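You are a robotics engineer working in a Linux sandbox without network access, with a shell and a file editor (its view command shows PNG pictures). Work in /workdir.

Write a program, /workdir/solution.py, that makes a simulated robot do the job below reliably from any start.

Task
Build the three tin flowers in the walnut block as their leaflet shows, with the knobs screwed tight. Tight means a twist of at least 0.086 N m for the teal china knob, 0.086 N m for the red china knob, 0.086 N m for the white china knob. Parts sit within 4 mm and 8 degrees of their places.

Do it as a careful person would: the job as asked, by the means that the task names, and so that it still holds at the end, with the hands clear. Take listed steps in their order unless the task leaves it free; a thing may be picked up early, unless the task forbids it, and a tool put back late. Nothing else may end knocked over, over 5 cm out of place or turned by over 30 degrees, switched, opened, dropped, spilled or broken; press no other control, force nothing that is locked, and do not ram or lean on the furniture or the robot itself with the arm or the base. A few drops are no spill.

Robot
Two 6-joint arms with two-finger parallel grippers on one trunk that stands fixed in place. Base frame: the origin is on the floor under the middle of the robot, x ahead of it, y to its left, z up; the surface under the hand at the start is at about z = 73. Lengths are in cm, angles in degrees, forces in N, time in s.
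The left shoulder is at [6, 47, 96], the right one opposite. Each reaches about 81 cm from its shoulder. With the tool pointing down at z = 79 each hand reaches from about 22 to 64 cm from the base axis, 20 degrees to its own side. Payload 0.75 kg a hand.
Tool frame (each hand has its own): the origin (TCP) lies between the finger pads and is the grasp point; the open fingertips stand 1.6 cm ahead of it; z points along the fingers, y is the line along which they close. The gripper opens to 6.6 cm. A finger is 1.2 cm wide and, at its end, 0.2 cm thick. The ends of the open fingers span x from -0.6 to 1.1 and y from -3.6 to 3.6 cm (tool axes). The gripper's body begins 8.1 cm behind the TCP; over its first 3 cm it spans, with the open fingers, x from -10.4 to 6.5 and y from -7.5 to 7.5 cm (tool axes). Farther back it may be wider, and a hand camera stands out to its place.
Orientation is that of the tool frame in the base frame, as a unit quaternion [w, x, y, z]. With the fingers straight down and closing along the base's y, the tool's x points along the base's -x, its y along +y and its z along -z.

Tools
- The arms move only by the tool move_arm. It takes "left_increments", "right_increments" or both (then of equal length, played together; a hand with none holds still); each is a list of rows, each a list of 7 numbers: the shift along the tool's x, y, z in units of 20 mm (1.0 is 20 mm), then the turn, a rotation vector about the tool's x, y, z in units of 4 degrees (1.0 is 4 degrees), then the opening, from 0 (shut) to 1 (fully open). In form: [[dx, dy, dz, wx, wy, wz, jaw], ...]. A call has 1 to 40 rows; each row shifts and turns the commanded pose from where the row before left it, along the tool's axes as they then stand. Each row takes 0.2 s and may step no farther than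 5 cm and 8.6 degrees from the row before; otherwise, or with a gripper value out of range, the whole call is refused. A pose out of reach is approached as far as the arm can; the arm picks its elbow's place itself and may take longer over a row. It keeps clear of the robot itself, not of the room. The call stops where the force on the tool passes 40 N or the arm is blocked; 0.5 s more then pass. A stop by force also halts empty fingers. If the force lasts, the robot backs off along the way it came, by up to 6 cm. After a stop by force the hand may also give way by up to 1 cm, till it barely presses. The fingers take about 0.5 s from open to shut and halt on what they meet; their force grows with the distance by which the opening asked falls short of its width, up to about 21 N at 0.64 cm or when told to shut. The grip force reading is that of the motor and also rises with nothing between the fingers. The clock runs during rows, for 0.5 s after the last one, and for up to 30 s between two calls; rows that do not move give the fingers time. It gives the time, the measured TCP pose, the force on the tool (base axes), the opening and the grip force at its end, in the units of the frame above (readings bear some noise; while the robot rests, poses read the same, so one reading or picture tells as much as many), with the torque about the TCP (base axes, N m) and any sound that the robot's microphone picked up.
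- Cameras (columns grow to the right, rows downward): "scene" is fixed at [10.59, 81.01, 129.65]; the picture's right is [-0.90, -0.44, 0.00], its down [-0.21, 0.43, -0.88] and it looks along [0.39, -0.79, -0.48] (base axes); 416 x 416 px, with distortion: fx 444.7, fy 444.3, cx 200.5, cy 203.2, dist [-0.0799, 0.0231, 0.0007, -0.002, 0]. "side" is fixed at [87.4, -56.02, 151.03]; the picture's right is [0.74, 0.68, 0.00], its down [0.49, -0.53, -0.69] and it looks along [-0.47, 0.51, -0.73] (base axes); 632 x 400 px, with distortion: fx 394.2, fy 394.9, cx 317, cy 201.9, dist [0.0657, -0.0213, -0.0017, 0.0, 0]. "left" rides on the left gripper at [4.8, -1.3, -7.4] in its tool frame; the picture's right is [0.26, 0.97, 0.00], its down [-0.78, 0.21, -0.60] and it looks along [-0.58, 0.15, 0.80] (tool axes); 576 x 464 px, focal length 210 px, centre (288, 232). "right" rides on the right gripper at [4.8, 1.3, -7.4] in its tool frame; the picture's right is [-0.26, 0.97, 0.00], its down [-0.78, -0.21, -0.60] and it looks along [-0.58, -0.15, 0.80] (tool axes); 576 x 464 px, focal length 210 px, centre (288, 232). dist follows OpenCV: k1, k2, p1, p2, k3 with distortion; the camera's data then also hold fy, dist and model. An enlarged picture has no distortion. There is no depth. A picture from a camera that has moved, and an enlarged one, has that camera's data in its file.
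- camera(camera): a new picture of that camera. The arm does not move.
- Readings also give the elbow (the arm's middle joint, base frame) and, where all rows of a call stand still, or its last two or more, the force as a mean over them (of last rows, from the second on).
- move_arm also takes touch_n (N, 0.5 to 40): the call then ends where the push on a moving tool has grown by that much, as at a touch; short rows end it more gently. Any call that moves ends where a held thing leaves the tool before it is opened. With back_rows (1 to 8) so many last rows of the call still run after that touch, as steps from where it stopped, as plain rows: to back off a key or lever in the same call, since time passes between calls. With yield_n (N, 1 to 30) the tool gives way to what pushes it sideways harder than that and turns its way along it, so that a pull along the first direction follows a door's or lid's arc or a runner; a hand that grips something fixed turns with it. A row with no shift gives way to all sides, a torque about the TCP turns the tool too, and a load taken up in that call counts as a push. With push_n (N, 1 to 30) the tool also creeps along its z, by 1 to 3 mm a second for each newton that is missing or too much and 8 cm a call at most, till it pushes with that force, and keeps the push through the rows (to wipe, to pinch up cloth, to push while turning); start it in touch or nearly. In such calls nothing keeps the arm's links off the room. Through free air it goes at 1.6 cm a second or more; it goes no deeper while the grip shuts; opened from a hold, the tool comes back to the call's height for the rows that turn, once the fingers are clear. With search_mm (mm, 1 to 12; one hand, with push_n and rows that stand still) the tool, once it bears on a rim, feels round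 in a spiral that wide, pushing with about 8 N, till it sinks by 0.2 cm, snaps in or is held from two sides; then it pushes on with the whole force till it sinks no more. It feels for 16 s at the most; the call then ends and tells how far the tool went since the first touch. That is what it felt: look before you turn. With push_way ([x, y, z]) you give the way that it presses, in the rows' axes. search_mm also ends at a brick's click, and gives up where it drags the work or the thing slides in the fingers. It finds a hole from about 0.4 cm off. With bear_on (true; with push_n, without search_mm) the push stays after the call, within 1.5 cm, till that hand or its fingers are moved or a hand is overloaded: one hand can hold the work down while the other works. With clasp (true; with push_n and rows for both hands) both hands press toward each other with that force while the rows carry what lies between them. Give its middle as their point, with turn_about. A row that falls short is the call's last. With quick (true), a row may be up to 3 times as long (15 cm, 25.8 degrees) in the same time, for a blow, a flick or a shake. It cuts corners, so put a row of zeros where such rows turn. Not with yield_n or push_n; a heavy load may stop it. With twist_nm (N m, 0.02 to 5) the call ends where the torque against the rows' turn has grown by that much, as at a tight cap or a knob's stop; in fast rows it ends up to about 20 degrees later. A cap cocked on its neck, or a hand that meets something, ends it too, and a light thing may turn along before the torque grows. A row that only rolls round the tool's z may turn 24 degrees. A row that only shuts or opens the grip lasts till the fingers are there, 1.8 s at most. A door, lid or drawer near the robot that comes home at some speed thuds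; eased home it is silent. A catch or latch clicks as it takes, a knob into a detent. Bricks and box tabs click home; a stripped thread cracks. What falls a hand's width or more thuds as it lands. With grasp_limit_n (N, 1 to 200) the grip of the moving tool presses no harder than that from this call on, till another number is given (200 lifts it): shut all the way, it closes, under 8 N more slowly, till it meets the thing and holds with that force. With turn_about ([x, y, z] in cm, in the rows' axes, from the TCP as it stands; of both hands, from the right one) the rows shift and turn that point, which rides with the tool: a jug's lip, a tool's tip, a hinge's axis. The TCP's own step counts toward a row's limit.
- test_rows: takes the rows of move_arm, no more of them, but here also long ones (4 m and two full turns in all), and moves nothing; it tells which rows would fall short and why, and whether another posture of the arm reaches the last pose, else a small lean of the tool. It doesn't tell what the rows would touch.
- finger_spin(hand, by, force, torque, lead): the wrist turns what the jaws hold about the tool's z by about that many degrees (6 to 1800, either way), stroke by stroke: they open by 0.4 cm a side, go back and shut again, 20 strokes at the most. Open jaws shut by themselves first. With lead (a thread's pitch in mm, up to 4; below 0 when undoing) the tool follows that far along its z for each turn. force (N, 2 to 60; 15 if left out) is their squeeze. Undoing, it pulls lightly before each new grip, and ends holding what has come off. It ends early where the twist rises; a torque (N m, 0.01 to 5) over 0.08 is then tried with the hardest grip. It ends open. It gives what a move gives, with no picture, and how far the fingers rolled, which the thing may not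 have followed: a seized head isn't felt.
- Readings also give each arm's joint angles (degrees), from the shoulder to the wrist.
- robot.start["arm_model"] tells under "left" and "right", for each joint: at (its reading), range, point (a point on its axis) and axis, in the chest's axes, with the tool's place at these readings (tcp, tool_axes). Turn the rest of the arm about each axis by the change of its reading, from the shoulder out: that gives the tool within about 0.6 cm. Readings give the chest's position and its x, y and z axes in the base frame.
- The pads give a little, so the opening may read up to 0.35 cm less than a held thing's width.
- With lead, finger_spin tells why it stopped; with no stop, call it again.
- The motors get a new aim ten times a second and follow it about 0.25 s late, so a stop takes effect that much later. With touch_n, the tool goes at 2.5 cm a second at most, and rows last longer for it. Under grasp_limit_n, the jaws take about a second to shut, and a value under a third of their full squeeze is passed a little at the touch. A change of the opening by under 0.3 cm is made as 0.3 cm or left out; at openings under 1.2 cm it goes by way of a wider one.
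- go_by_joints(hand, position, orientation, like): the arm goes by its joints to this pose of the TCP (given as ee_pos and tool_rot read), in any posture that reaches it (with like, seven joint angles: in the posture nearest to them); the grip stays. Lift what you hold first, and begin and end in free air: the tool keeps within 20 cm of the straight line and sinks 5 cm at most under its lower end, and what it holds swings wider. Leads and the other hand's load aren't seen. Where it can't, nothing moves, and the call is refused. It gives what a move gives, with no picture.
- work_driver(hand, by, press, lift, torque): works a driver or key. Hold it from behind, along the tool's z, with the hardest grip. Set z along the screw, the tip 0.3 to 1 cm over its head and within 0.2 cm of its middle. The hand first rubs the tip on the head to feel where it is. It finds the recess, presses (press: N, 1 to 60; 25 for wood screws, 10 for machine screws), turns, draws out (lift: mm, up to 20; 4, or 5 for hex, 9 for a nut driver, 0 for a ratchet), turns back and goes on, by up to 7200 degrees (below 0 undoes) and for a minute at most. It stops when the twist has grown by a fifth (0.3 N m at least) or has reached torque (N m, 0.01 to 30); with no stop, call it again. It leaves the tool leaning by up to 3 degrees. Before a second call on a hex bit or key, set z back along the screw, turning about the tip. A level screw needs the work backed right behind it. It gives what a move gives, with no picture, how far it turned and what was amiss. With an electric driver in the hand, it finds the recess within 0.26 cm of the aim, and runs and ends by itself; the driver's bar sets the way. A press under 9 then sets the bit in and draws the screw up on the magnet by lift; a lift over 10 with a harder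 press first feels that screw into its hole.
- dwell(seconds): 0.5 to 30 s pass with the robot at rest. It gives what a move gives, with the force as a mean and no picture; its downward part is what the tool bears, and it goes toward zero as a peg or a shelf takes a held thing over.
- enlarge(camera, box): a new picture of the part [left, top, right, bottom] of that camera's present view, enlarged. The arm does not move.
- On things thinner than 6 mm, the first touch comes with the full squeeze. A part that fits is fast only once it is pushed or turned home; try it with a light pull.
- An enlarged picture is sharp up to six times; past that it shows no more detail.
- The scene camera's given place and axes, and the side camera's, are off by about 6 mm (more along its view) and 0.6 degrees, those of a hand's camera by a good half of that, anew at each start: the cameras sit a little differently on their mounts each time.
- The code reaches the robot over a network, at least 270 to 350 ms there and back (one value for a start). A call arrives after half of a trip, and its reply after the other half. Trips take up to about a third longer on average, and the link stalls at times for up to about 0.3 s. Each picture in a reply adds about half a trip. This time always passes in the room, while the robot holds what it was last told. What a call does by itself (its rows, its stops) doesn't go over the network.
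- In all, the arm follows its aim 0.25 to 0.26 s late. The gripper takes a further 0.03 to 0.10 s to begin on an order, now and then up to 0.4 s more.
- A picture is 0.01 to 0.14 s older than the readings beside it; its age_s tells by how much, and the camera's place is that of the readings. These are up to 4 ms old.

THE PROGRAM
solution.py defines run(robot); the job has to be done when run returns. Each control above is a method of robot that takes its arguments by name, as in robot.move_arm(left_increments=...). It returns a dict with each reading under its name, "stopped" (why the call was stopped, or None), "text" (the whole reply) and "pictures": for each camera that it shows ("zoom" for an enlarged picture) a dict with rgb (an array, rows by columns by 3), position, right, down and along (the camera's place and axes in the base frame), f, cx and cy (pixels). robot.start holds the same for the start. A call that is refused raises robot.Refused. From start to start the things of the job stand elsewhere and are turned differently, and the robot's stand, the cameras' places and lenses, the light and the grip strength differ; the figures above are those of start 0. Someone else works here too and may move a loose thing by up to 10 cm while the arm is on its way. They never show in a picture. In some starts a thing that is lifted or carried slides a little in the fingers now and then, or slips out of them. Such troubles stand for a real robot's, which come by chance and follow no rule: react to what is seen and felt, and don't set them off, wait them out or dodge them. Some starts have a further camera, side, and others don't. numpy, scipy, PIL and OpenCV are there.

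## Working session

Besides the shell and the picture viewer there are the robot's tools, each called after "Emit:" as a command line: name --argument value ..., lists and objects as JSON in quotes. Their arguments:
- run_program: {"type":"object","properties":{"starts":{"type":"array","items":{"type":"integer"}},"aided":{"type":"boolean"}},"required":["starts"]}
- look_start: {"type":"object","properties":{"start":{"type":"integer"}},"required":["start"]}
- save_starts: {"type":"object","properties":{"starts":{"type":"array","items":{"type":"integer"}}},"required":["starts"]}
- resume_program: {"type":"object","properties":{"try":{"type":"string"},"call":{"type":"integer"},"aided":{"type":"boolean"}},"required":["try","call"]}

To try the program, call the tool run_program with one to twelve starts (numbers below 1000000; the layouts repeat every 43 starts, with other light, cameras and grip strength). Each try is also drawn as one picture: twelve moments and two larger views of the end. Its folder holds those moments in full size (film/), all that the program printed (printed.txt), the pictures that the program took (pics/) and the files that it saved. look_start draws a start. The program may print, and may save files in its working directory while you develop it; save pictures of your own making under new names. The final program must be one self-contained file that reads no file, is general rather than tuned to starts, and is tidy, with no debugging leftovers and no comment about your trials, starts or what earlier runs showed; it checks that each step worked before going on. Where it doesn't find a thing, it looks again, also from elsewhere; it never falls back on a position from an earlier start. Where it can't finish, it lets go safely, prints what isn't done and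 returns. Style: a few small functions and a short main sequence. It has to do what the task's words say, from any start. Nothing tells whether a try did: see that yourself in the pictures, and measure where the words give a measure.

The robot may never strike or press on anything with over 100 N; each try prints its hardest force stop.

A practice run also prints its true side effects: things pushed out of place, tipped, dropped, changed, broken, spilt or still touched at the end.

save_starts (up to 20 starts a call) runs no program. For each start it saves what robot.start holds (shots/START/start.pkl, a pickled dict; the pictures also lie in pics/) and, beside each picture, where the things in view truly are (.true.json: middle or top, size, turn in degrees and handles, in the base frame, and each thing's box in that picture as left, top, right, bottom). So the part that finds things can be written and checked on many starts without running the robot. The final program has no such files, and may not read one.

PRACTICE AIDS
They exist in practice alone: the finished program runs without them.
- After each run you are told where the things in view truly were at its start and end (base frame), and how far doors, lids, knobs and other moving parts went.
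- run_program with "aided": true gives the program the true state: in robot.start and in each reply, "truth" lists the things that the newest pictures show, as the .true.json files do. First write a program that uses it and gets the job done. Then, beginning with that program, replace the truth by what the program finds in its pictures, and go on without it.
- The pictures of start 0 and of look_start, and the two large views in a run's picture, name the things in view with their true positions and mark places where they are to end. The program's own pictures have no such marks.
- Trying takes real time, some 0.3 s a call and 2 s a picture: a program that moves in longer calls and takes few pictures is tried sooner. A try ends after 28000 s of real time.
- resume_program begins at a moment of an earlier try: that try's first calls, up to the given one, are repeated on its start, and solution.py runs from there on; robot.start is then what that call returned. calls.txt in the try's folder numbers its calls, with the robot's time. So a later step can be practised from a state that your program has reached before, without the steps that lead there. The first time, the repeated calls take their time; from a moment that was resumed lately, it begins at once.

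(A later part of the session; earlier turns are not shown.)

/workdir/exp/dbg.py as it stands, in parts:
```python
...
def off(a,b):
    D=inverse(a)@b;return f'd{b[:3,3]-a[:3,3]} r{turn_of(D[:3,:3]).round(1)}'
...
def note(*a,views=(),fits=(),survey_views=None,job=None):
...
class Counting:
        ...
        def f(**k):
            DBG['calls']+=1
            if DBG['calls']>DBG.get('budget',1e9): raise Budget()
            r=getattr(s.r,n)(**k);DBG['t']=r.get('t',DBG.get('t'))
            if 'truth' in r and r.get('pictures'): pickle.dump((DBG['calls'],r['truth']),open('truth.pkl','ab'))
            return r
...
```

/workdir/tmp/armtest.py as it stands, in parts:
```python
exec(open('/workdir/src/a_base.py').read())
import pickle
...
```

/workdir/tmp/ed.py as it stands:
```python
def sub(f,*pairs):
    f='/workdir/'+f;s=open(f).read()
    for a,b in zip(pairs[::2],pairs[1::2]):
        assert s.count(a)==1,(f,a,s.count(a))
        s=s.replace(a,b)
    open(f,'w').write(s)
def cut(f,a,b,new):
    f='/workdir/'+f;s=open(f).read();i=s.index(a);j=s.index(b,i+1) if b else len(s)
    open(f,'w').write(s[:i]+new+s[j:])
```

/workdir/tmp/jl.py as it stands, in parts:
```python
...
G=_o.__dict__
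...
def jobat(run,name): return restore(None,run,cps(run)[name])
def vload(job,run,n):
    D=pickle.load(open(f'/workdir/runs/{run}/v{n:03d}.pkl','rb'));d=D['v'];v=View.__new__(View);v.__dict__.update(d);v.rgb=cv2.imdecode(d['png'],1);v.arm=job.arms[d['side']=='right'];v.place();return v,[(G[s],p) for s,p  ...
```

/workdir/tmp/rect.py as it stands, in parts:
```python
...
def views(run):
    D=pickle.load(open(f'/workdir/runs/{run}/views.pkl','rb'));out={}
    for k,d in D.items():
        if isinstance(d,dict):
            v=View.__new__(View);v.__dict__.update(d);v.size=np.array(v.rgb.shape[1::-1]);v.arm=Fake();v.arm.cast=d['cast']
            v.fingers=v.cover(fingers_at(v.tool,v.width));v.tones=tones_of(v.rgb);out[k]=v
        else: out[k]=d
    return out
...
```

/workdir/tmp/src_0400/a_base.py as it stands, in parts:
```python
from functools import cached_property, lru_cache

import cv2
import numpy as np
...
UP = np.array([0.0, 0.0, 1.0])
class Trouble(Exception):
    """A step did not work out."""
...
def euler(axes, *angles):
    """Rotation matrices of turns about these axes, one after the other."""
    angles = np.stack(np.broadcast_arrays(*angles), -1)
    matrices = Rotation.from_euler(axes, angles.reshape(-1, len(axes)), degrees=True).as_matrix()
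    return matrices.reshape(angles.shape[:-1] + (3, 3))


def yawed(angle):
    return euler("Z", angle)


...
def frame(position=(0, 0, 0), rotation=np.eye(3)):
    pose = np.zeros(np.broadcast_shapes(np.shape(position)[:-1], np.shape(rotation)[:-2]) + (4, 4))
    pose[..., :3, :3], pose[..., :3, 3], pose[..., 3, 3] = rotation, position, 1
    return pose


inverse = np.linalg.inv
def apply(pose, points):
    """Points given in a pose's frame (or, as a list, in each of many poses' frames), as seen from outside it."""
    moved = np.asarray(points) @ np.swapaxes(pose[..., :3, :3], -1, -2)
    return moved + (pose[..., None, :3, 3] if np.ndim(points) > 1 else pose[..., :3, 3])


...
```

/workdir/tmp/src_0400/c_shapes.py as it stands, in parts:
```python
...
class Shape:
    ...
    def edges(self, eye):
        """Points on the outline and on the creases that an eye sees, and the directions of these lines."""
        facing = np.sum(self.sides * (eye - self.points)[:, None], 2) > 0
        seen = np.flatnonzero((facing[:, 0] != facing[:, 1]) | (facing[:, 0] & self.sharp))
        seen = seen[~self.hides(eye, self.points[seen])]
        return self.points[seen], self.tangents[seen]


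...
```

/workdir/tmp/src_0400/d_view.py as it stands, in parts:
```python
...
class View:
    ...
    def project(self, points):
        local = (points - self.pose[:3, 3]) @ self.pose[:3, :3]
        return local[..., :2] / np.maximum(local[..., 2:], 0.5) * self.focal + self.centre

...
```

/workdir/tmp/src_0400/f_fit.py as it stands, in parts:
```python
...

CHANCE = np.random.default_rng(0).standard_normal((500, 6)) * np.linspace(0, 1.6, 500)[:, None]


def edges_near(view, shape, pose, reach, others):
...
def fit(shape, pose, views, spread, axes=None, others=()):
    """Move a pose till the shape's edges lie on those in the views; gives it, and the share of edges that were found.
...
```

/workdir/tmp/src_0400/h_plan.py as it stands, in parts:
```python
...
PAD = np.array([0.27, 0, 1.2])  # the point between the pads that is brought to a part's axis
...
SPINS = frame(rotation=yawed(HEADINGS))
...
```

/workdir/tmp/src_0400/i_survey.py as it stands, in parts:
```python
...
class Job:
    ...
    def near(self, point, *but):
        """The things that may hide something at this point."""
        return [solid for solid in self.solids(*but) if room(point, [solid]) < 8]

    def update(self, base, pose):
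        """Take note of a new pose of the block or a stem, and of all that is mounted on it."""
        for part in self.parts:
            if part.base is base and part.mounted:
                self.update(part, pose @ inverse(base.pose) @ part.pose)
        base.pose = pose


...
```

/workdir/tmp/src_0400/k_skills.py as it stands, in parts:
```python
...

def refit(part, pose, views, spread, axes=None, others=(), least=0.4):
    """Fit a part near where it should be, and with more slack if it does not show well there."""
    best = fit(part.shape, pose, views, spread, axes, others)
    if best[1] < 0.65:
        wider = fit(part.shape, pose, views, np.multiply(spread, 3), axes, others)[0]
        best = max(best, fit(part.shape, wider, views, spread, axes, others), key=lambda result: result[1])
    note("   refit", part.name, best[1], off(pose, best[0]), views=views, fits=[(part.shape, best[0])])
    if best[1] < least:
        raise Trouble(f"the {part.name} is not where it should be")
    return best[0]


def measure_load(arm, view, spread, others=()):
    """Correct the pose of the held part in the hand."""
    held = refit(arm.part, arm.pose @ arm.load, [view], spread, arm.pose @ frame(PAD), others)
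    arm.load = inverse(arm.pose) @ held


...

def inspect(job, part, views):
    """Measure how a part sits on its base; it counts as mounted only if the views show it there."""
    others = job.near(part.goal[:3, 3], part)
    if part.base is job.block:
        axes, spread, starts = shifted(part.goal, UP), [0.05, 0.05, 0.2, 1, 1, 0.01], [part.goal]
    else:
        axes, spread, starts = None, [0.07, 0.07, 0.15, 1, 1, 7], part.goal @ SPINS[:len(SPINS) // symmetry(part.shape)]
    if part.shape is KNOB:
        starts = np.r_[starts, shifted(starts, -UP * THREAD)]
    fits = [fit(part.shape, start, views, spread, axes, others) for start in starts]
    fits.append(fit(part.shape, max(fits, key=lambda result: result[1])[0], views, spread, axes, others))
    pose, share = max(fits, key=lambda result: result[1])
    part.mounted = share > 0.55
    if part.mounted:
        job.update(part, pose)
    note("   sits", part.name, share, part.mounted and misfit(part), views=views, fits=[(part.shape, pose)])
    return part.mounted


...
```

```bash
cd /workdir; cat src/e_calib.py src/g_find.py; cat tmp/dry.py tmp/tr2.py; ls runs | tail -30
```

```text
# ---------------------------------------------------------------- calibration on the edges of mat and table

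def borders(layout):
    """Points along the edges of the mat (first half) and of the table, and their outward directions."""
    ways = np.repeat([[1, 0, 0], [0, 1, 0], [-1, 0, 0], [0, -1, 0]], 50, axis=0)
    share = np.tile(np.linspace(0.01, 0.99, 50), 4)
    points, outward = [], []
    for sides, height, yaw in ((MAT_SIDES, MAT_LEVEL, layout[2]), (layout[4:], MAT_LEVEL + TABLE_Z, layout[2] + layout[3])):
        out, before, after = (np.repeat(np.roll(sides, shift), 50) for shift in (0, 1, -1))
        along = share * (before + after) - before
        pose = frame([*layout[:2], height], yawed(yaw))
        points.append(apply(pose, ways * out[:, None] + np.cross(UP, ways) * along[:, None]))
        outward.append(ways @ pose[:3, :3].T)
    return np.concatenate(points), np.concatenate(outward)


def match_borders(view, layout, reach):
    """Search across the expected edges; gives the matched points' numbers, and the lines they are seen on."""
    points, ways = borders(layout)
    pixels = view.project(points)
    numbers = np.flatnonzero(view.shows(pixels) & ((points - view.pose[:3, 3]) @ view.pose[:3, 2] > 5)
                             & ((np.arange(len(points)) < len(points) / 2) | (reach < 12)))
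    points, ways, pixels = points[numbers], ways[numbers], pixels[numbers]
    normals = unit(view.project(points + np.cross(UP, ways) * 0.01) - pixels)[:, ::-1] * [1, -1]
    normals *= np.sign(np.sum(normals * (view.project(points + ways * 0.01) - pixels), 1))[:, None]
    steps = np.arange(-reach - 8, reach + 8.1, 0.5)
    lines = pixels[:, None] + normals[:, None] * steps[:, None]
    rgb = ndimage.gaussian_filter1d(sample(view.rgb.astype(np.float32), lines), 1.5, axis=1)
    colour, seen = colour_of(rgb) - view.arm.cast, view.shows(lines)
    mat, table = is_mat(colour) & seen, is_table(colour) & seen
    on_mat = (numbers < 200)[:, None]
    inner, outer = np.where(on_mat, mat, table), np.where(on_mat, table, seen & ~table & ~mat)
    fits = np.roll(inner, 5, 1) & np.roll(inner, 12, 1) & np.roll(outer, -15, 1) & (np.abs(steps) <= reach)
    change = np.gradient(rgb, axis=1)
    strength = np.where(on_mat, -change[..., 2], length(change))
    best, rows = (strength * fits).argmax(1).clip(1, len(steps) - 2), np.arange(len(numbers))
    before, peak, after = (strength[rows, best + shift] for shift in (-1, 0, 1))
    found = fits[rows, best] & (peak > 1.5) & (peak >= np.maximum(before, after))
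    offsets = steps[best] + 0.25 * (before - after) / (before - 2 * peak + after - 1e-9)
    return numbers[found], normals[found], (np.sum(pixels * normals, 1) + offsets)[found]


def calibrate(arms, views):
    """Fit each arm's joint offsets, base and camera mount, and the mat's place, to the pictures; gives the mat's pose."""
    per_arm = [1, 0.4, 0.5, 3, 3, 3] + [0.2] * 3 + [0.4] * 2 + [0.35] * 3 + [0.25] * 3
    prior = np.r_[np.zeros(34), 44, -2, 0, 0, TABLE_SIDES]
    spread = np.r_[per_arm, per_arm, 6, 8, 1.5, 1, 0.7, 0.7, 0.7, 0.7]

    def adopt(values):
        for arm, own in zip(arms, values[:34].reshape(2, 17)):
            arm.offsets, arm.mount = own[:6], frame(own[11:14], turn(own[14:]))
            arm.base = frame(arm.shoulder + own[6:9], turn([*own[9:11], 0])) @ frame(-arm.shoulder)
            mine = [view for view in views if view.arm is arm]
            for view, tool in zip(mine, arm.tool(np.array([view.joints for view in mine]))):
                view.pose = tool @ view.in_tool @ arm.mount

    def residuals(values):
        adopt(values)
        points = borders(values[34:])[0]
        return np.concatenate([np.sum(view.project(points[numbers]) * normals, 1) - places
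                               for view, (numbers, normals, places) in zip(views, matches)])

    values = prior
    adopt(values)
    for reach in (70, 50, 30, 16, 10, 5, 3):
        matches = [match_borders(view, values[34:], reach) for view in views]
        values = refine(residuals, values, prior, spread, reach / 6, rounds=2)
        errors = residuals(values)
        for view in views:
            view.place()
    if len(errors) < 300 or np.median(np.abs(errors)) > 0.6:
        raise Trouble("the hand cameras could not be calibrated on the mat")
    mat = frame([*values[34:36], MAT_LEVEL], yawed(values[36]))
    for arm in arms:
        arm.base = inverse(mat) @ arm.base
    for view in views:
        view.place()
    return mat


# ---------------------------------------------------------------- finding things

CELL = 0.4
GROUND = grid(np.arange(-19.8, 36, CELL), np.arange(-60, 48, CELL), [0])[:, :, 0]
AROUND = lathe([(3, -1), (1.5, 2)], np.arange(0, 360, 45)).reshape(-1, 3)


def floor(points):
    """The height of the mat or the table under these points."""
    return np.where((np.abs(points[..., 0]) < MAT_SIDES[0]) & (np.abs(points[..., 1]) < MAT_SIDES[1]), 0, TABLE_Z)


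def skin_of(solids):
    return np.concatenate([apply(pose, shape.skin) for shape, pose in solids])


def room(spots, solids):
    """How far these spots are from the nearest of these solids, seen from above (10 at most)."""
    return np.minimum(cKDTree(skin_of(solids)[:, :2]).query(spots[..., :2], distance_upper_bound=10)[0], 10)


def evidence(views, paint, points):
    """How far the views agree that these points are inside a thing of this paint (1) or in free air (-1)."""
    total, weight = np.zeros(points.shape[:-1]), np.full(points.shape[:-1], 2.0)
    outline = grid(*np.c_[points.reshape(-1, 3).min(0), points.reshape(-1, 3).max(0)]).reshape(-1, 3)
    for view in views:
        corners = view.project(outline)
        if np.all(corners.max(0) > 0) and np.all(corners.min(0) < view.size):
            column, row = np.moveaxis(np.clip(view.project(points) + 1.5, 0, view.size + 1).astype(int), -1, 0)
            votes = np.pad(view.votes(paint), 1)[row, column] * view.focal / length(points - view.pose[:3, 3])
            total, weight = total + votes, weight + np.abs(votes)
    return total / weight


def look_up(volume, corner, points):
    cells = np.clip(np.round((points - corner) / CELL).astype(int), 0, np.array(volume.shape) - 1)
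    return volume[cells[..., 0], cells[..., 1], cells[..., 2]]


def find_leaflet(views):
    """The pose of the leaflet's stand, from the patch of table that it hides beyond the mat."""
    hidden = evidence(views, "any", GROUND[:, :, None] + UP * TABLE_Z)
    inside = np.array([(0.6, y, 0) for y in range(-20, 21)] + [(x, y, 0) for x in range(1, 6) for y in (-20.3, 20.3)])
    outside = np.where(inside[:, :1] < 1, inside * [-1, 1, 1], inside * [1, 1.08, 1])
    spots, best = grid(np.arange(17, 33, CELL), np.arange(-15, 15, CELL), [TABLE_Z]).reshape(-1, 1, 3), []
    for rotation in map(yawed, range(-30, 31)):
        inner, outer = (look_up(hidden, GROUND[0, 0], spots + points @ rotation.T).mean(1) for points in (inside, outside))
        best.append((np.max(inner - outer), frame(spots[np.argmax(inner - outer), 0], rotation)))
    return max(best, key=lambda trial: trial[0])[1]


def painted(views, paint, spots):
    """The evidence of a paint just over these spots of the ground."""
    return np.max([evidence(views, paint, spots + UP * (floor(spots)[..., None] + z)) for z in (0.3, 0.9, 1.5)], 0)


def peak(strength):
    """The spot where a map of the ground is strongest; None if it is weak everywhere."""
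    smooth = ndimage.gaussian_filter(strength, 0.7 / CELL) * (strength > 0.15)
    spot = GROUND.reshape(-1, 3)[smooth.argmax()]
    return spot + UP * (floor(spot) + 1) if smooth.max() > 0.15 else None


def peaks(strength):
    found = []
    while len(found) < 20 and (spot := peak(strength)) is not None:
        found.append(spot)
        strength = strength * (length(GROUND - spot) > 4)
    return found


def best_views(views, points, count=3):
    """Views that show these points large, and from different sides."""
    rays = np.array([points.mean(0) - view.pose[:3, 3] for view in views])
    merits = np.array([view.shows(view.project(points)).mean() ** 3 * view.focal for view in views]) / length(rays)
    merits, chosen = merits * np.clip(-unit(rays)[:, 2] * 4 - 1.8, 0.1, 1), []
    while len(chosen) < count and merits.max() > 0.3:
        chosen.append(views[merits.argmax()])
        merits = merits * np.clip(length(unit(rays) - unit(rays[merits.argmax()])) / 0.7, 0, 1)
    return chosen


def misfit_map(view, paint, spot, others):
    """For each pixel, how badly a point of a thing of this paint near this spot would lie there."""
    votes, pixel = view.votes(paint), length(spot - view.pose[:3, 3]) / view.focal
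    misfit = 0
    for weight, mask in ((0.4, (votes > 0) > view.cover(others)), (0.6, votes > -1)):
        mask = cv2.morphologyEx(mask.astype(np.uint8), cv2.MORPH_CLOSE, np.ones((int(0.2 / pixel) | 1,) * 2))
        distance = cv2.distanceTransform(1 - mask, cv2.DIST_L2, 3) - cv2.distanceTransform(mask, cv2.DIST_L2, 3)
        misfit = misfit + weight * np.sqrt(np.clip(distance * pixel + 0.1, 0.03, 2))
    return misfit


def guess(shape, tilts, spots, views, maps):
    """The pose, on the ground near these spots and within these tilts, that keeps a shape inside its outlines best."""
    chance, count = np.random.default_rng(0), 1500
    trials = np.c_[chance.choice(spots[:, :2], count), chance.uniform([0, tilts[0], 0], [360, tilts[1], 360], (count, 3))]
    for size in np.geomspace(0.7, 0.04, 16):
        rotations = euler("ZYZ", *trials.T[2:])
        points = (shape.corners - shape.middle) @ np.swapaxes(rotations, 1, 2) + (trials[:, :3] * [1, 1, 0])[:, None]
        lifts = (floor(points) - points[..., 2]).max(1)
        points[..., 2] += lifts[:, None]
        best = np.argsort(sum(sample(misfit, view.project(points)).mean(1) for view, misfit in zip(views, maps)))[:20]
        pose = frame([*trials[best[0], :2], lifts[best[0]]], rotations[best[0]]) @ frame(-shape.middle)
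        steps = size * np.r_[0.7, 0.7, np.full(3, 70 / shape.radius)]
        trials = np.r_[trials[best], np.repeat(trials[best], 10, 0) + steps * chance.standard_normal((200, 5))]
        trials[:, 3] = trials[:, 3].clip(*tilts)
    return pose


def explained(views, paint, shape, pose, others):
    """The area of its paint that a solid covers in the views, less that of the bare ground."""
    areas = []
    for view in views:
        ray = apply(inverse(view.pose) @ pose, shape.middle)
        covered = view.cover([(shape, pose)]) > view.cover(others)
        areas.append(np.sum(view.votes(paint) * covered) * ray[2] ** 3 / length(ray) / view.focal ** 2)
    return np.mean(areas)


def fit_lying(shape, pose, views, others, slack=0.15):
    """Fit a thing that lies on the ground, from more than one turn about its own axis."""
    angle, flat = min(6, 20 / shape.radius), abs(pose[2, 2]) > 0.999
    spread = [slack, slack, *((0.02, 0.3, 0.3) if flat else (0.1, angle, angle)), angle]
    spins = (0, 180 / shape.fold) if shape.fold > 4 else (0,)
    fits = [fit(shape, pose @ frame(rotation=yawed(spin)), views, spread, others=others) for spin in spins]
    fits.append(fit(shape, max(fits, key=lambda result: result[1])[0], views, spread, others=others))
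    return max(fits, key=lambda result: result[1])


def identify(views, paint, shapes, spots, spot, others):
    """Which of these shapes lies at a spot, and how; None if none does."""
    maps, trials = [misfit_map(view, paint, spot, others) for view in views], []
    for shape in dict.fromkeys(shapes):
        near = spots[length((spots - spot)[:, :2]) < shape.radius]
        for tilts in shape.rests:
            pose = guess(shape, tilts, near, views, maps)
            trials.append((explained(views, paint, shape, pose, others) * (0.93 if np.ptp(tilts) else 1), shape, pose))
    best, merit = None, 0
    for area, shape, pose in sorted(trials, key=lambda trial: -trial[0]):
        if area > max(merit / 0.8, 0.7 * max(trial[0] for trial in trials)):
            pose, share = fit_lying(shape, pose, views, others)
            if area * share > merit and share > 0.3:
                best, merit = (shape, pose), area * share
    return best


def locate(views, paint, shapes, region, others):
    """Explain what the views show of a paint, in a region of the ground, by these shapes."""
    strength = painted(views, paint, GROUND).clip(0) * region
    spots, found, shapes = GROUND[strength > 0.15], [], list(shapes)
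    for _ in range(len(shapes) + 3):
        spot = peak(strength)
        if spot is None or not shapes:
            break
        seen_in = best_views(views, spot + AROUND)
        solid = seen_in and identify(seen_in, paint, shapes, spots, spot, [
            other for other in others + found if room(spot, [other]) < 8])
        if solid:
            found.append(solid)
            shapes.remove(solid[0])
        strength[room(GROUND, [solid]) < 0.7 if solid else length(GROUND - spot * [1, 1, 0]) < 2.5] = 0
    return found


def countersink_down(views, shape, pose):
    """A lying spindle's pose, turned end for end if need be: the countersink at its foot catches the light."""
    def gleam(end):
        low = heading_of(-end[2, :3]) + np.linspace(-45, 45, 19)
        arcs = apply(end, lathe([(radius, 0) for radius in (0.34, 0.36, 0.38, 0.4, 0.54)], low))
        facing = [view for view in views if unit(end[:3, 3] - view.pose[:3, 3]) @ end[:3, 2] > 0.15]
        tones = [sample(tones_of(view), view.project(arcs)).mean((1, 2)) for view in facing]
        note("   gleam", [tone[:-1].max() - tone[-1] for tone in tones])
        return sum(tone[:-1].max() - tone[-1] - 0.04 for tone in tones)

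    return max(pose, pose @ frame(UP * shape.height, turn([180, 0, 0])), key=gleam)


def plate_in_front(views, block):
    """The block's pose, turned so that the brass plate is on its -y face."""
    def brass(pose):
        patch = apply(pose, grid(np.linspace(-3, 3, 13), [-3.8], [2.3, 2.65, 3.0]).reshape(-1, 3))
        facing = [view for view in views if unit(patch.mean(0) - view.pose[:3, 3]) @ pose[:3, 1] > 0.2]
        return evidence(facing, "brass", patch).mean()

    return max(block, block @ frame(rotation=yawed(180)), key=brass)
import os
from dat import *
import off
G=off.__dict__
exec(open('/workdir/exp/dbg.py').read().replace("def off(","def off_("),G);G['off']=lambda a,b:''
def mkjob(st):
    f=f'/workdir/tmp/cache/job{st}.pkl'
    arms,W,C,D,T=data(f'022_start{st}')
    job=Job.__new__(Job);job.arms=arms;job.block=Part('block',BLOCK,'walnut');job.parts,job.fixtures,job.reserved,job.surveys=list_parts(job.block),[],[],1
    for a in arms: a.parked=True;a.mishaps=[];a.part=a.load=None;a.joints=joints_at(a,*PARKED);a.reply={a.side+'_force':0}
    if os.path.exists(f): LF,ps=pickle.load(open(f,'rb'))
    else:
        LF=find_leaflet(W);job.fixtures=[(FIXTURES,frame()),(LEAFLET,LF)];find_block(job,W);find_racked(job,W,job.parts[:3]);find_loose(job,W+C,job.parts)
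        ps=[p.pose for p in(job.block,*job.parts)];pickle.dump((LF,ps),open(f,'wb'))
    job.fixtures=[(FIXTURES,frame()),(LEAFLET,LF)]
    for p,P in zip((job.block,*job.parts),ps): p.pose=P
    return job
def follow(self,path,free=True):
    global worst
    s=self.slack(np.array(path)).min()
    if s<-5: print('      !slack',s)
    self.joints=np.array(path[-1])
def grip(self,o):
    self.jaw=o/6.6;self.width=o if o else WIDTH[0]
WIDTH=[5.9]
Arm.follow=follow;Arm.grip=grip
_close=close_on
def close(arm,tool,t): WIDTH[0]=t-.1;_close(arm,tool,t);WIDTH[0]=5.9
_route=route
def route2(arm,goal,opening,tree):
    p=_route(arm,goal,opening,tree);g=clearance(arm,p,opening,tree)
    if g.min()<min(g[0],g[-1],.8)-.3: print('      !route gap',g.min(),g[0],g[-1])
    return p
def quiet(*a,**k):
    if a[0]=='stroke': COST.append(f'{a[2][0]}{a[4][0]:.0f}')
    if a[0] in('fetch','pick','drag','set down','   seat') and (V or a[0] in('drag','set down')): print(' ',*map(G['fmt'],a))
    if a[0]=='   seat': COST.append(f'{a[1]:.1f}'+(f'^{a[3]:.1f}' if a[3] else ''))
V=os.environ.get('V');COST=[]
G.update(close_on=close,route=route2,zoom=lambda *a:None,snap=lambda a:None,refit=lambda p,pose,*a,**k:pose,fit_lying=lambda s,p,*a:(p,1),inspect=lambda *a:1,examine=lambda *a:1,survey=lambda j:0,note=quiet)
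for st in sys.argv[1:]:
    job=mkjob(st);t=time.process_time();COST.clear();print('==',st,[p.name for p in job.parts if p.pose is None],[(p.name,round(tilt_of(p.pose))) for p in job.parts if p.pose is not None and tilt_of(p.pose)>5])
    try:
        bring_block(job)
        for p in job.parts: add_part(job,p)
        for p in job.parts[-3:]: choose_stroke(job,p)
    except Trouble as e: print('TROUBLE',e)
    print(*COST,f'{time.process_time()-t:.0f}s',flush=True)
from tr import *
import re
for run in sys.argv[1:]:
    L=open(f'/workdir/runs/{run}/log.txt').read();TT=truths(run);out=[]
    for fl,kn in(('S','white'),('M','teal'),('T','red')):
        a=re.search(r'\[(\d+)\] stroke %s knob (\w+)'%kn,L);b=re.search(r'\[(\d+)\] == checkpoint %s'%kn,L)
        if not(a and b): continue
        st={};B=None;snap={}
        for n,T in TT:
            B=next((t for t in T if 'block' in t['name']),B)
            if B is None: continue
            st.update(stack(T,B))
            if n<=int(a[1])+4: snap[0]=dict(st)
            if n<=int(b[1]): snap[1]=dict(st)
        snap[2]=st
        out.append(fl+a[2][0]+' '+' > '.join('/'.join(f'{snap[i].get(fl+k,99):.0f}' for k in('ste','sle','tin','pin')) for i in(0,2)))
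    print(run,' | '.join(out))
022_start1
022_start12
022_start15
022_start20
022_start4
022_start6
022_start7
022_start8
022_start9
023_start0
023_start1
023_start12
023_start3
024_start12
025_start12
026_start3
027_start0
027_start10
027_start12
027_start14
027_start19
027_start2
027_start20
027_start4
027_start6
027_start7
027_start8
027_start9
028_start4
029_start4
```

```bash
cd /workdir; grep -n -B6 -A8 "#41\b" runs/027_start8/log.txt | cut -c1-200; grep -n -B5 -A8 "#74\b" runs/027_start20/log.txt | cut -c1-200; for r in runs/027_*; do awk -v r=$r '/refit/ && !/block/ && !/stem/ {for(i=1;i<=NF;i++) if($i ~ /^[01]\.[0-9][0-9]$/){ if($i<0.72) print r,$0; break}}' $r/log.txt; done | cut -c1-150
```

```text
92-[310] == checkpoint middle flower's leaf sleeve cpu 64 t 624.0 
93-[310] fetch tall flower's leaf sleeve ((left True inf) (right True 6.50) (right False 13.74) (right False 10.09)) (0.81 0.81) 
94-[310] pick tall flower's leaf sleeve right [14.16  3.69 -0.03] tilt 0.09 lean 37.50 az 120 
95-[313]    seen 0.77 d[-0.05  0.09  0.  ] r[-0.1 -0.  -0.4]  #40
96-[318]    at [0.01 0.04 0.12] 
97-[320]    width 1.49 
98:[322]    refit tall flower's leaf sleeve 0.49 d[-0.01  0.32 -0.01] r[ -2.1   4.2 -10.5]  #41
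99-[322]    seat 1.12 release 0.00 heading 28.85 
100-[324]    refit tall flower's leaf sleeve 0.49 d[ 0.02  0.05 -0.03] r[ 0.5  4.  -4.9]  #42
101-[324]    refit tall stem 0.82 d[-0.    0.02 -0.  ] r[-0.2 -0.3  0. ]  #43
102-[329]    engage [-0.    0.06  0.65] [ 0.19  0.08 -0.74] (3.00 5.50 0.90) 1.49 
103-[330]    home [0.36 0.25 0.45] (-1.80 -2.10 2.10) 1.49 [ 62.63  33.86  95.42 -47.25  31.65  68.87] 
104-[333]    sits tall flower's leaf sleeve 0.83 (0.15 -22.06)  #44
105-[333] adjust tall flower's leaf sleeve (2.04 1.08) 
106-[335]    sits tall flower's leaf sleeve 0.79 (0.15 -22.15)  #45
183-[457]    seen 0.83 d[0.03 0.04 0.01] r[ 0. -0.  0.]  #72
184-[460]    at [0.01 0.03 0.05] 
185-[462]    width 1.50 
186-[464]    refit short flower's pinion 0.85 d[-0.02  0.06  0.05] r[-0.4  0.3 -0.6]  #73
187-[464]    seat 1.83 release 0.00 heading -88.99 
188:[466]    refit short flower's pinion 0.47 d[-0.08 -0.17 -0.  ] r[ 2.2 -0.  -1.5]  #74
189-[466]    refit short stem 0.74 d[-0.  0. -0.] r[-0.1 -0.   0. ]  #75
190-[473]    engage [ 0.03 -0.06  0.43] [ 0.1   0.14 -0.55] (7.00 14.50 2.40) 1.47 
191-[474]    home [0.19 0.19 0.88] (-9.50 -16.90 -0.30) 1.47 [ 61.18  52.28  48.03   0.89  76.53 146.46] 
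192-[477]    sits short flower's pinion 0.85 (0.11 -0.78)  #76
193-[477] == checkpoint short flower's pinion cpu 95 t 1010.0 
194-[477] fetch middle flower's pinion ((left True inf) (right True 2.79)) (2.65 1.34) 
195-[477] fetch tall flower's pinion ((left True inf) (right True 4.85) (right False 12.06) (right False 8.24)) (2.65 1.34) 
196-[477] pick middle flower's pinion right [ 13.02 -27.54   0.  ] tilt 0.01 lean 7.50 az 90 
runs/027_start0 [366]    refit middle flower's spindle 0.56 d[ 0.   -0.06  0.08] r[ 0.2 -0.6 -0.4]  #54
runs/027_start0 [375]    refit middle flower's spindle 0.50 d[ 0.04 -0.04  0.06] r[ 0.4 -1.5 -1. ]  #56
runs/027_start20 [466]    refit short flower's pinion 0.47 d[-0.08 -0.17 -0.  ] r[ 2.2 -0.  -1.5]  #74
runs/027_start6 [518]    refit tall flower's spindle 0.65 d[ 0.1  -0.08  0.02] r[ 0.2 -0.5 -0.4]  #62
runs/027_start6 [732]    refit tall flower's pinion 0.43 d[ 0.24 -0.16 -0.23] r[ 1.1  1.1 15.3]  #95
runs/027_start6 [734]    refit tall flower's pinion 0.44 d[-0.04  0.06 -0.02] r[-1.5 -1.1  0.1]  #96
runs/027_start6 [742]    refit tall flower's pinion 0.45 d[ 0.03 -0.02  0.  ] r[-0.  -0.  -0.1]  #98
runs/027_start6 [748]    refit tall flower's pinion 0.38 d[0.07 0.09 0.04] r[-2.9  0.2 -6.2]  #100
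runs/027_start8 [322]    refit tall flower's leaf sleeve 0.49 d[-0.01  0.32 -0.01] r[ -2.1   4.2 -10.5]  #41
runs/027_start8 [324]    refit tall flower's leaf sleeve 0.49 d[ 0.02  0.05 -0.03] r[ 0.5  4.  -4.9]  #42
```

```bash
cd /workdir; export OMP_NUM_THREADS=1; cat > tmp/e1.py <<'EOF'
from ed import *
with open('/workdir/src/f_fit.py','a') as f: f.write('''

def best_fit(shape, poses, views, spread, axes=None, others=()):
    """The best of the fits that start from these poses, and from where the best of them ended."""
    fits = [fit(shape, pose, views, spread, axes, others) for pose in poses]
    fits.append(fit(shape, max(fits, key=share_of)[0], views, spread, axes, others))
    return max(fits, key=share_of)
''')
sub('src/f_fit.py','np.linspace(0, 1.6, 500)[:, None]\n','np.linspace(0, 1.6, 500)[:, None]\nshare_of = itemgetter(1)\n')
sub('src/a_base.py','lru_cache\n','lru_cache\nfrom operator import itemgetter\n')
sub('src/g_find.py','''    fits = [fit(shape, pose @ frame(rotation=yawed(spin)), views, spread, others=others) for spin in spins]
    fits.append(fit(shape, max(fits, key=lambda result: result[1])[0], views, spread, others=others))
    return max(fits, key=lambda result: result[1])
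''','''    return best_fit(shape, pose @ frame(rotation=yawed(spins)), views, spread, others=others)
''')
cut('src/k_skills.py','def refit(','def inspect(','''def measure_load(arm, view, spread):
    """Correct the pose of the held part in the hand, also if it has swung, spun or slid between the pads."""
    shape, pads, before = arm.part.shape, arm.pose @ frame(PAD), arm.pose @ arm.load
    swings = pads @ frame(rotation=euler("Y", np.arange(-60, 61, 10))) @ inverse(pads)
    slides = frame(np.outer(np.arange(-3, 1.1, 0.5), UP)) if shape.height > 3 else SPINS[[1, 2, -1, -2]]
    pose, share = fit(shape, before, [view], spread, pads)
    for _ in range(2):
        if share < 0.68:
            wider = best_fit(shape, [*swings @ pose, *pose @ slides], [view], [0.3, 0.1, 0.3, 3, 5, 8], pads)[0]
            pose, share = max((pose, share), fit(shape, wider, [view], spread, pads), key=share_of)
    note("   held", arm.part.name, share, off(before, pose), views=[view], fits=[(shape, pose)])
    if share < 0.58:
        raise Trouble(f"the {arm.part.name} does not lie in the hand as it should")
    arm.load = inverse(arm.pose) @ pose


def measure_base(job, base, view, spread, load=()):
    """Correct the pose of the block or of a stem."""
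    supposed, axes = (base.pose, None) if base is job.block else (base.goal, base.goal)
    others = [*job.near(apply(supposed, base.shape.middle), base), *load]
    pose, share = fit(base.shape, supposed, [view], spread, axes, others)
    if share < 0.65:
        wider = fit(base.shape, supposed, [view], np.multiply(spread, 3), axes, others)[0]
        pose, share = max((pose, share), fit(base.shape, wider, [view], spread, axes, others), key=share_of)
    note("   base", base.name, share, off(base.pose, pose), views=[view], fits=[(base.shape, pose)])
    if share < 0.4:
        raise Trouble(f"the {base.name} is not where it should be")
    job.update(base, pose)


''')
EOF
cd tmp; python e1.py; cat off.py | head -20; cat > ih2.py <<'EOF'
from jl import *
import time
np.set_printoptions(precision=2,suppress=True,linewidth=220,floatmode='fixed',sign=' ')
ims=[]
def nt(*a,views=(),fits=()):
    print(*map(fmt,a));v=views[0];shape,p=fits[0];im=v.rgb[...,::-1].copy()
    for x,y in v.project(apply(p,shape.edges(apply(inverse(p),v.pose[:3,3]))[0])): cv2.circle(im,(int(x),int(y)),1,(255,0,255),-1)
    ims.append(cv2.resize(im,None,fx=.55,fy=.55))
G['note']=nt
for run,n in (('027_start0',54),('027_start0',56),('027_start6',14),('027_start6',15),('027_start6',95),('027_start6',96),('027_start6',98),('027_start6',100),('027_start8',41),('027_start8',42),('027_start20',74),('027_start6',62)):
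    job=jobat(run,'survey');v,[(shape,pose)]=vload(job,run,n);t=time.time()
    a=v.arm;a.joints=v.joints;a.part=next(p for p in job.parts if p.shape is shape);a.load=inverse(a.pose)@pose
    try: measure_load(a,v,[.15,.1,.1,1.5,2,5])
    except Trouble as e: print(e)
    print('   ',round(time.time()-t,1))
cv2.imwrite('m.png',np.vstack([np.hstack(ims[i:i+4]) for i in(0,4,8)]))
EOF
python ih2.py; grep -h "refit.*\(block\|stem\)" ../runs/027_*/log.txt | awk '{for(i=1;i<=NF;i++) if($i ~ /^[01]\.[0-9][0-9]$/){print $(i-1),$i; break}}' | sort -k2 -n | head -40 | tr '\n' ';'
```

```text
import sys,glob,pickle,json,time; sys.path.insert(0,'/workdir')
from mont import mont
for f in sorted(glob.glob('/workdir/src/[a-y]_*.py')): exec(compile(open(f).read(),f,'exec'))
np.set_printoptions(precision=2,suppress=True,linewidth=220,floatmode='fixed',sign=' ')
class Fake: pass
def load(run):
    D=pickle.load(open(run+'/survey.pkl','rb'));R=Fake();R.start=D['start']
    arms=[Arm(R,'left'),Arm(R,'right')];views=[]
    for e in D['log']:
        a=arms[e['side']=='right'];a.read(e['r']);views.append(View(a,e['pic']))
    for a in arms: a.cast=mat_colour([v.rgb for v in views if v.arm is a])
    return arms,views
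def truth(run):
    s=int(run.split('start')[1])%43
    return json.load(open(f'/workdir/shots/{s}/pics/000_scene.true.json'))['things']
def outline(im,mask,col=(255,0,0)):
    cs,_=cv2.findContours(mask.astype('u1'),cv2.RETR_LIST,cv2.CHAIN_APPROX_NONE);cv2.drawContours(im,cs,-1,col,1);return im
   held middle flower's spindle 0.90 d[-0.00  0.81  0.13] r[18.80  4.90 -0.30]
    1.3
   held middle flower's spindle 0.85 d[-0.09  1.44  0.57] r[36.40 11.70 -1.40]
    1.3
   held short stem 0.77 d[-0.04 -0.20 -2.09] r[-0.10 -2.20  0.30]
    1.4
   held short stem 0.78 d[ 0.21 -0.20 -2.97] r[ 2.00  4.00 -0.90]
    1.3
   held short flower's pinion 0.86 d[ 0.26  0.03 -0.42] r[-5.70 42.60 -2.80]
    1.3
   held short flower's pinion 0.80 d[ 0.38  0.20 -0.24] r[-4.30 43.70 -2.30]
    1.1
   held short flower's pinion 0.77 d[ 0.39  0.20 -0.24] r[-4.10 43.20 -2.30]
    1.1
   held short flower's pinion 0.75 d[ 0.49  0.17 -0.03] r[-3.80 59.60  5.30]
    1.2
   held short flower's leaf sleeve 0.69 d[ 0.02 -0.04  0.01] r[  3.70  -1.70 -48.20]
    2.4
   held short flower's leaf sleeve 0.70 d[ 0.03 -0.09  0.00] r[  4.60  -5.20 -29.60]
    1.1
   held short flower's pinion 0.81 d[-0.05 -0.12  0.12] r[17.60  5.30 -0.50]
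    1.0
   held tall flower's spindle 0.70 d[ 0.03 -0.01  0.11] r[-0.00  0.10 -0.10]
    0.1
stem 0.30;stem 0.32;stem 0.36;stem 0.38;stem 0.39;stem 0.39;stem 0.42;stem 0.43;stem 0.46;stem 0.54;stem 0.59;stem 0.60;stem 0.63;stem 0.64;stem 0.64;stem 0.65;stem 0.65;stem 0.65;stem 0.65;stem 0.65;stem 0.66;stem 0.66;stem 0.66;stem 0.67;stem 0.67;stem 0.67;stem 0.67;stem 0.67;stem 0.67;stem 0.68;stem 0.68;stem 0.68;stem 0.68;block 0.69;stem 0.69;stem 0.69;stem 0.69;stem 0.69;stem 0.69;stem 0.69;
```

View /workdir/tmp/m.png

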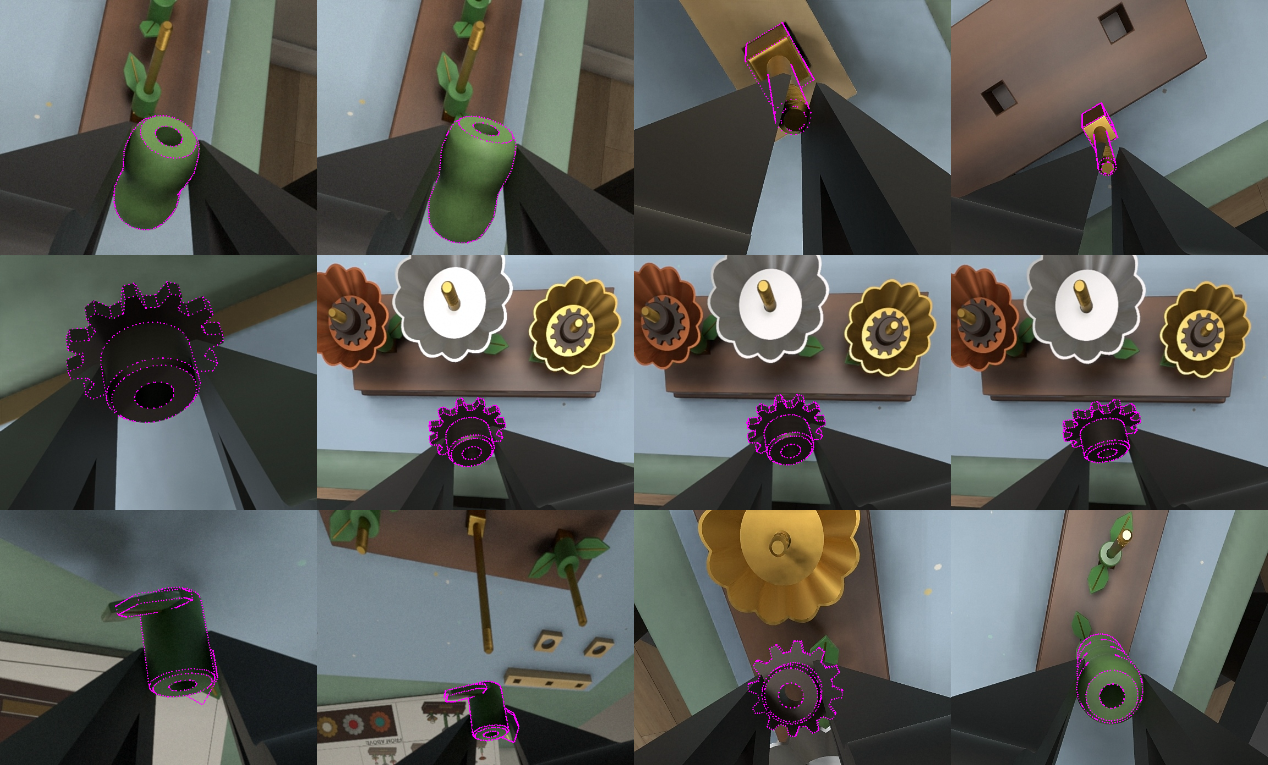

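```bash
cd /workdir; for r in runs/027_*; do awk -v r=$r '/refit/ && /stem/ {for(i=1;i<=NF;i++) if($i ~ /^[01]\.[0-9][0-9]$/){ if($i<0.64) print r,$0; break}}' $r/log.txt; done | cut -c1-150
```

```text
runs/027_start19 [952]    refit middle stem 0.43 d[-0.01  0.    0.  ] r[-2.6  0.  -0. ]  #101
runs/027_start19 [1073]    refit middle stem 0.30 d[-0. -0. -0.] r[-0.6 -0.3  0. ]  #105
runs/027_start19 [1193]    refit middle stem 0.38 d[ 0. -0. -0.] r[-0.1 -0.1  0. ]  #109
runs/027_start19 [1202]    refit middle stem 0.39 d[-0. -0. -0.] r[-0.1 -0.2 -0. ]  #111
runs/027_start19 [1212]    refit middle stem 0.36 d[ 0. -0. -0.] r[-0.2 -0.  -0. ]  #113
runs/027_start19 [1222]    refit middle stem 0.42 d[ 0. -0.  0.] r[ 0.1 -0.  -0. ]  #115
runs/027_start19 [1359]    refit middle stem 0.32 d[-0.01 -0.01  0.  ] r[-2.9 -3.8  0. ]  #119
runs/027_start19 [1481]    refit middle stem 0.39 d[0.   0.01 0.01] r[-1.6  4.6  0. ]  #123
runs/027_start6 [194]    refit short stem 0.54 d[-0.04  0.24 -0.  ] r[-0.7  1.4 -1.6]  #14
runs/027_start6 [196]    refit short stem 0.46 d[-0.1  -0.15  0.02] r[ 0.7 -1.1  0.6]  #15
runs/027_start6 [456]    refit middle stem 0.63 d[ 0.01 -0.   -0.  ] r[-0.1  0.2 -0. ]  #48
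runs/027_start6 [578]    refit tall stem 0.60 d[-0.01 -0.01 -0.  ] r[0.3 0.4 0. ]  #78
runs/027_start8 [809]    refit middle stem 0.59 d[-0.    0.01  0.  ] r[-0.4  0.1 -0. ]  #107
```

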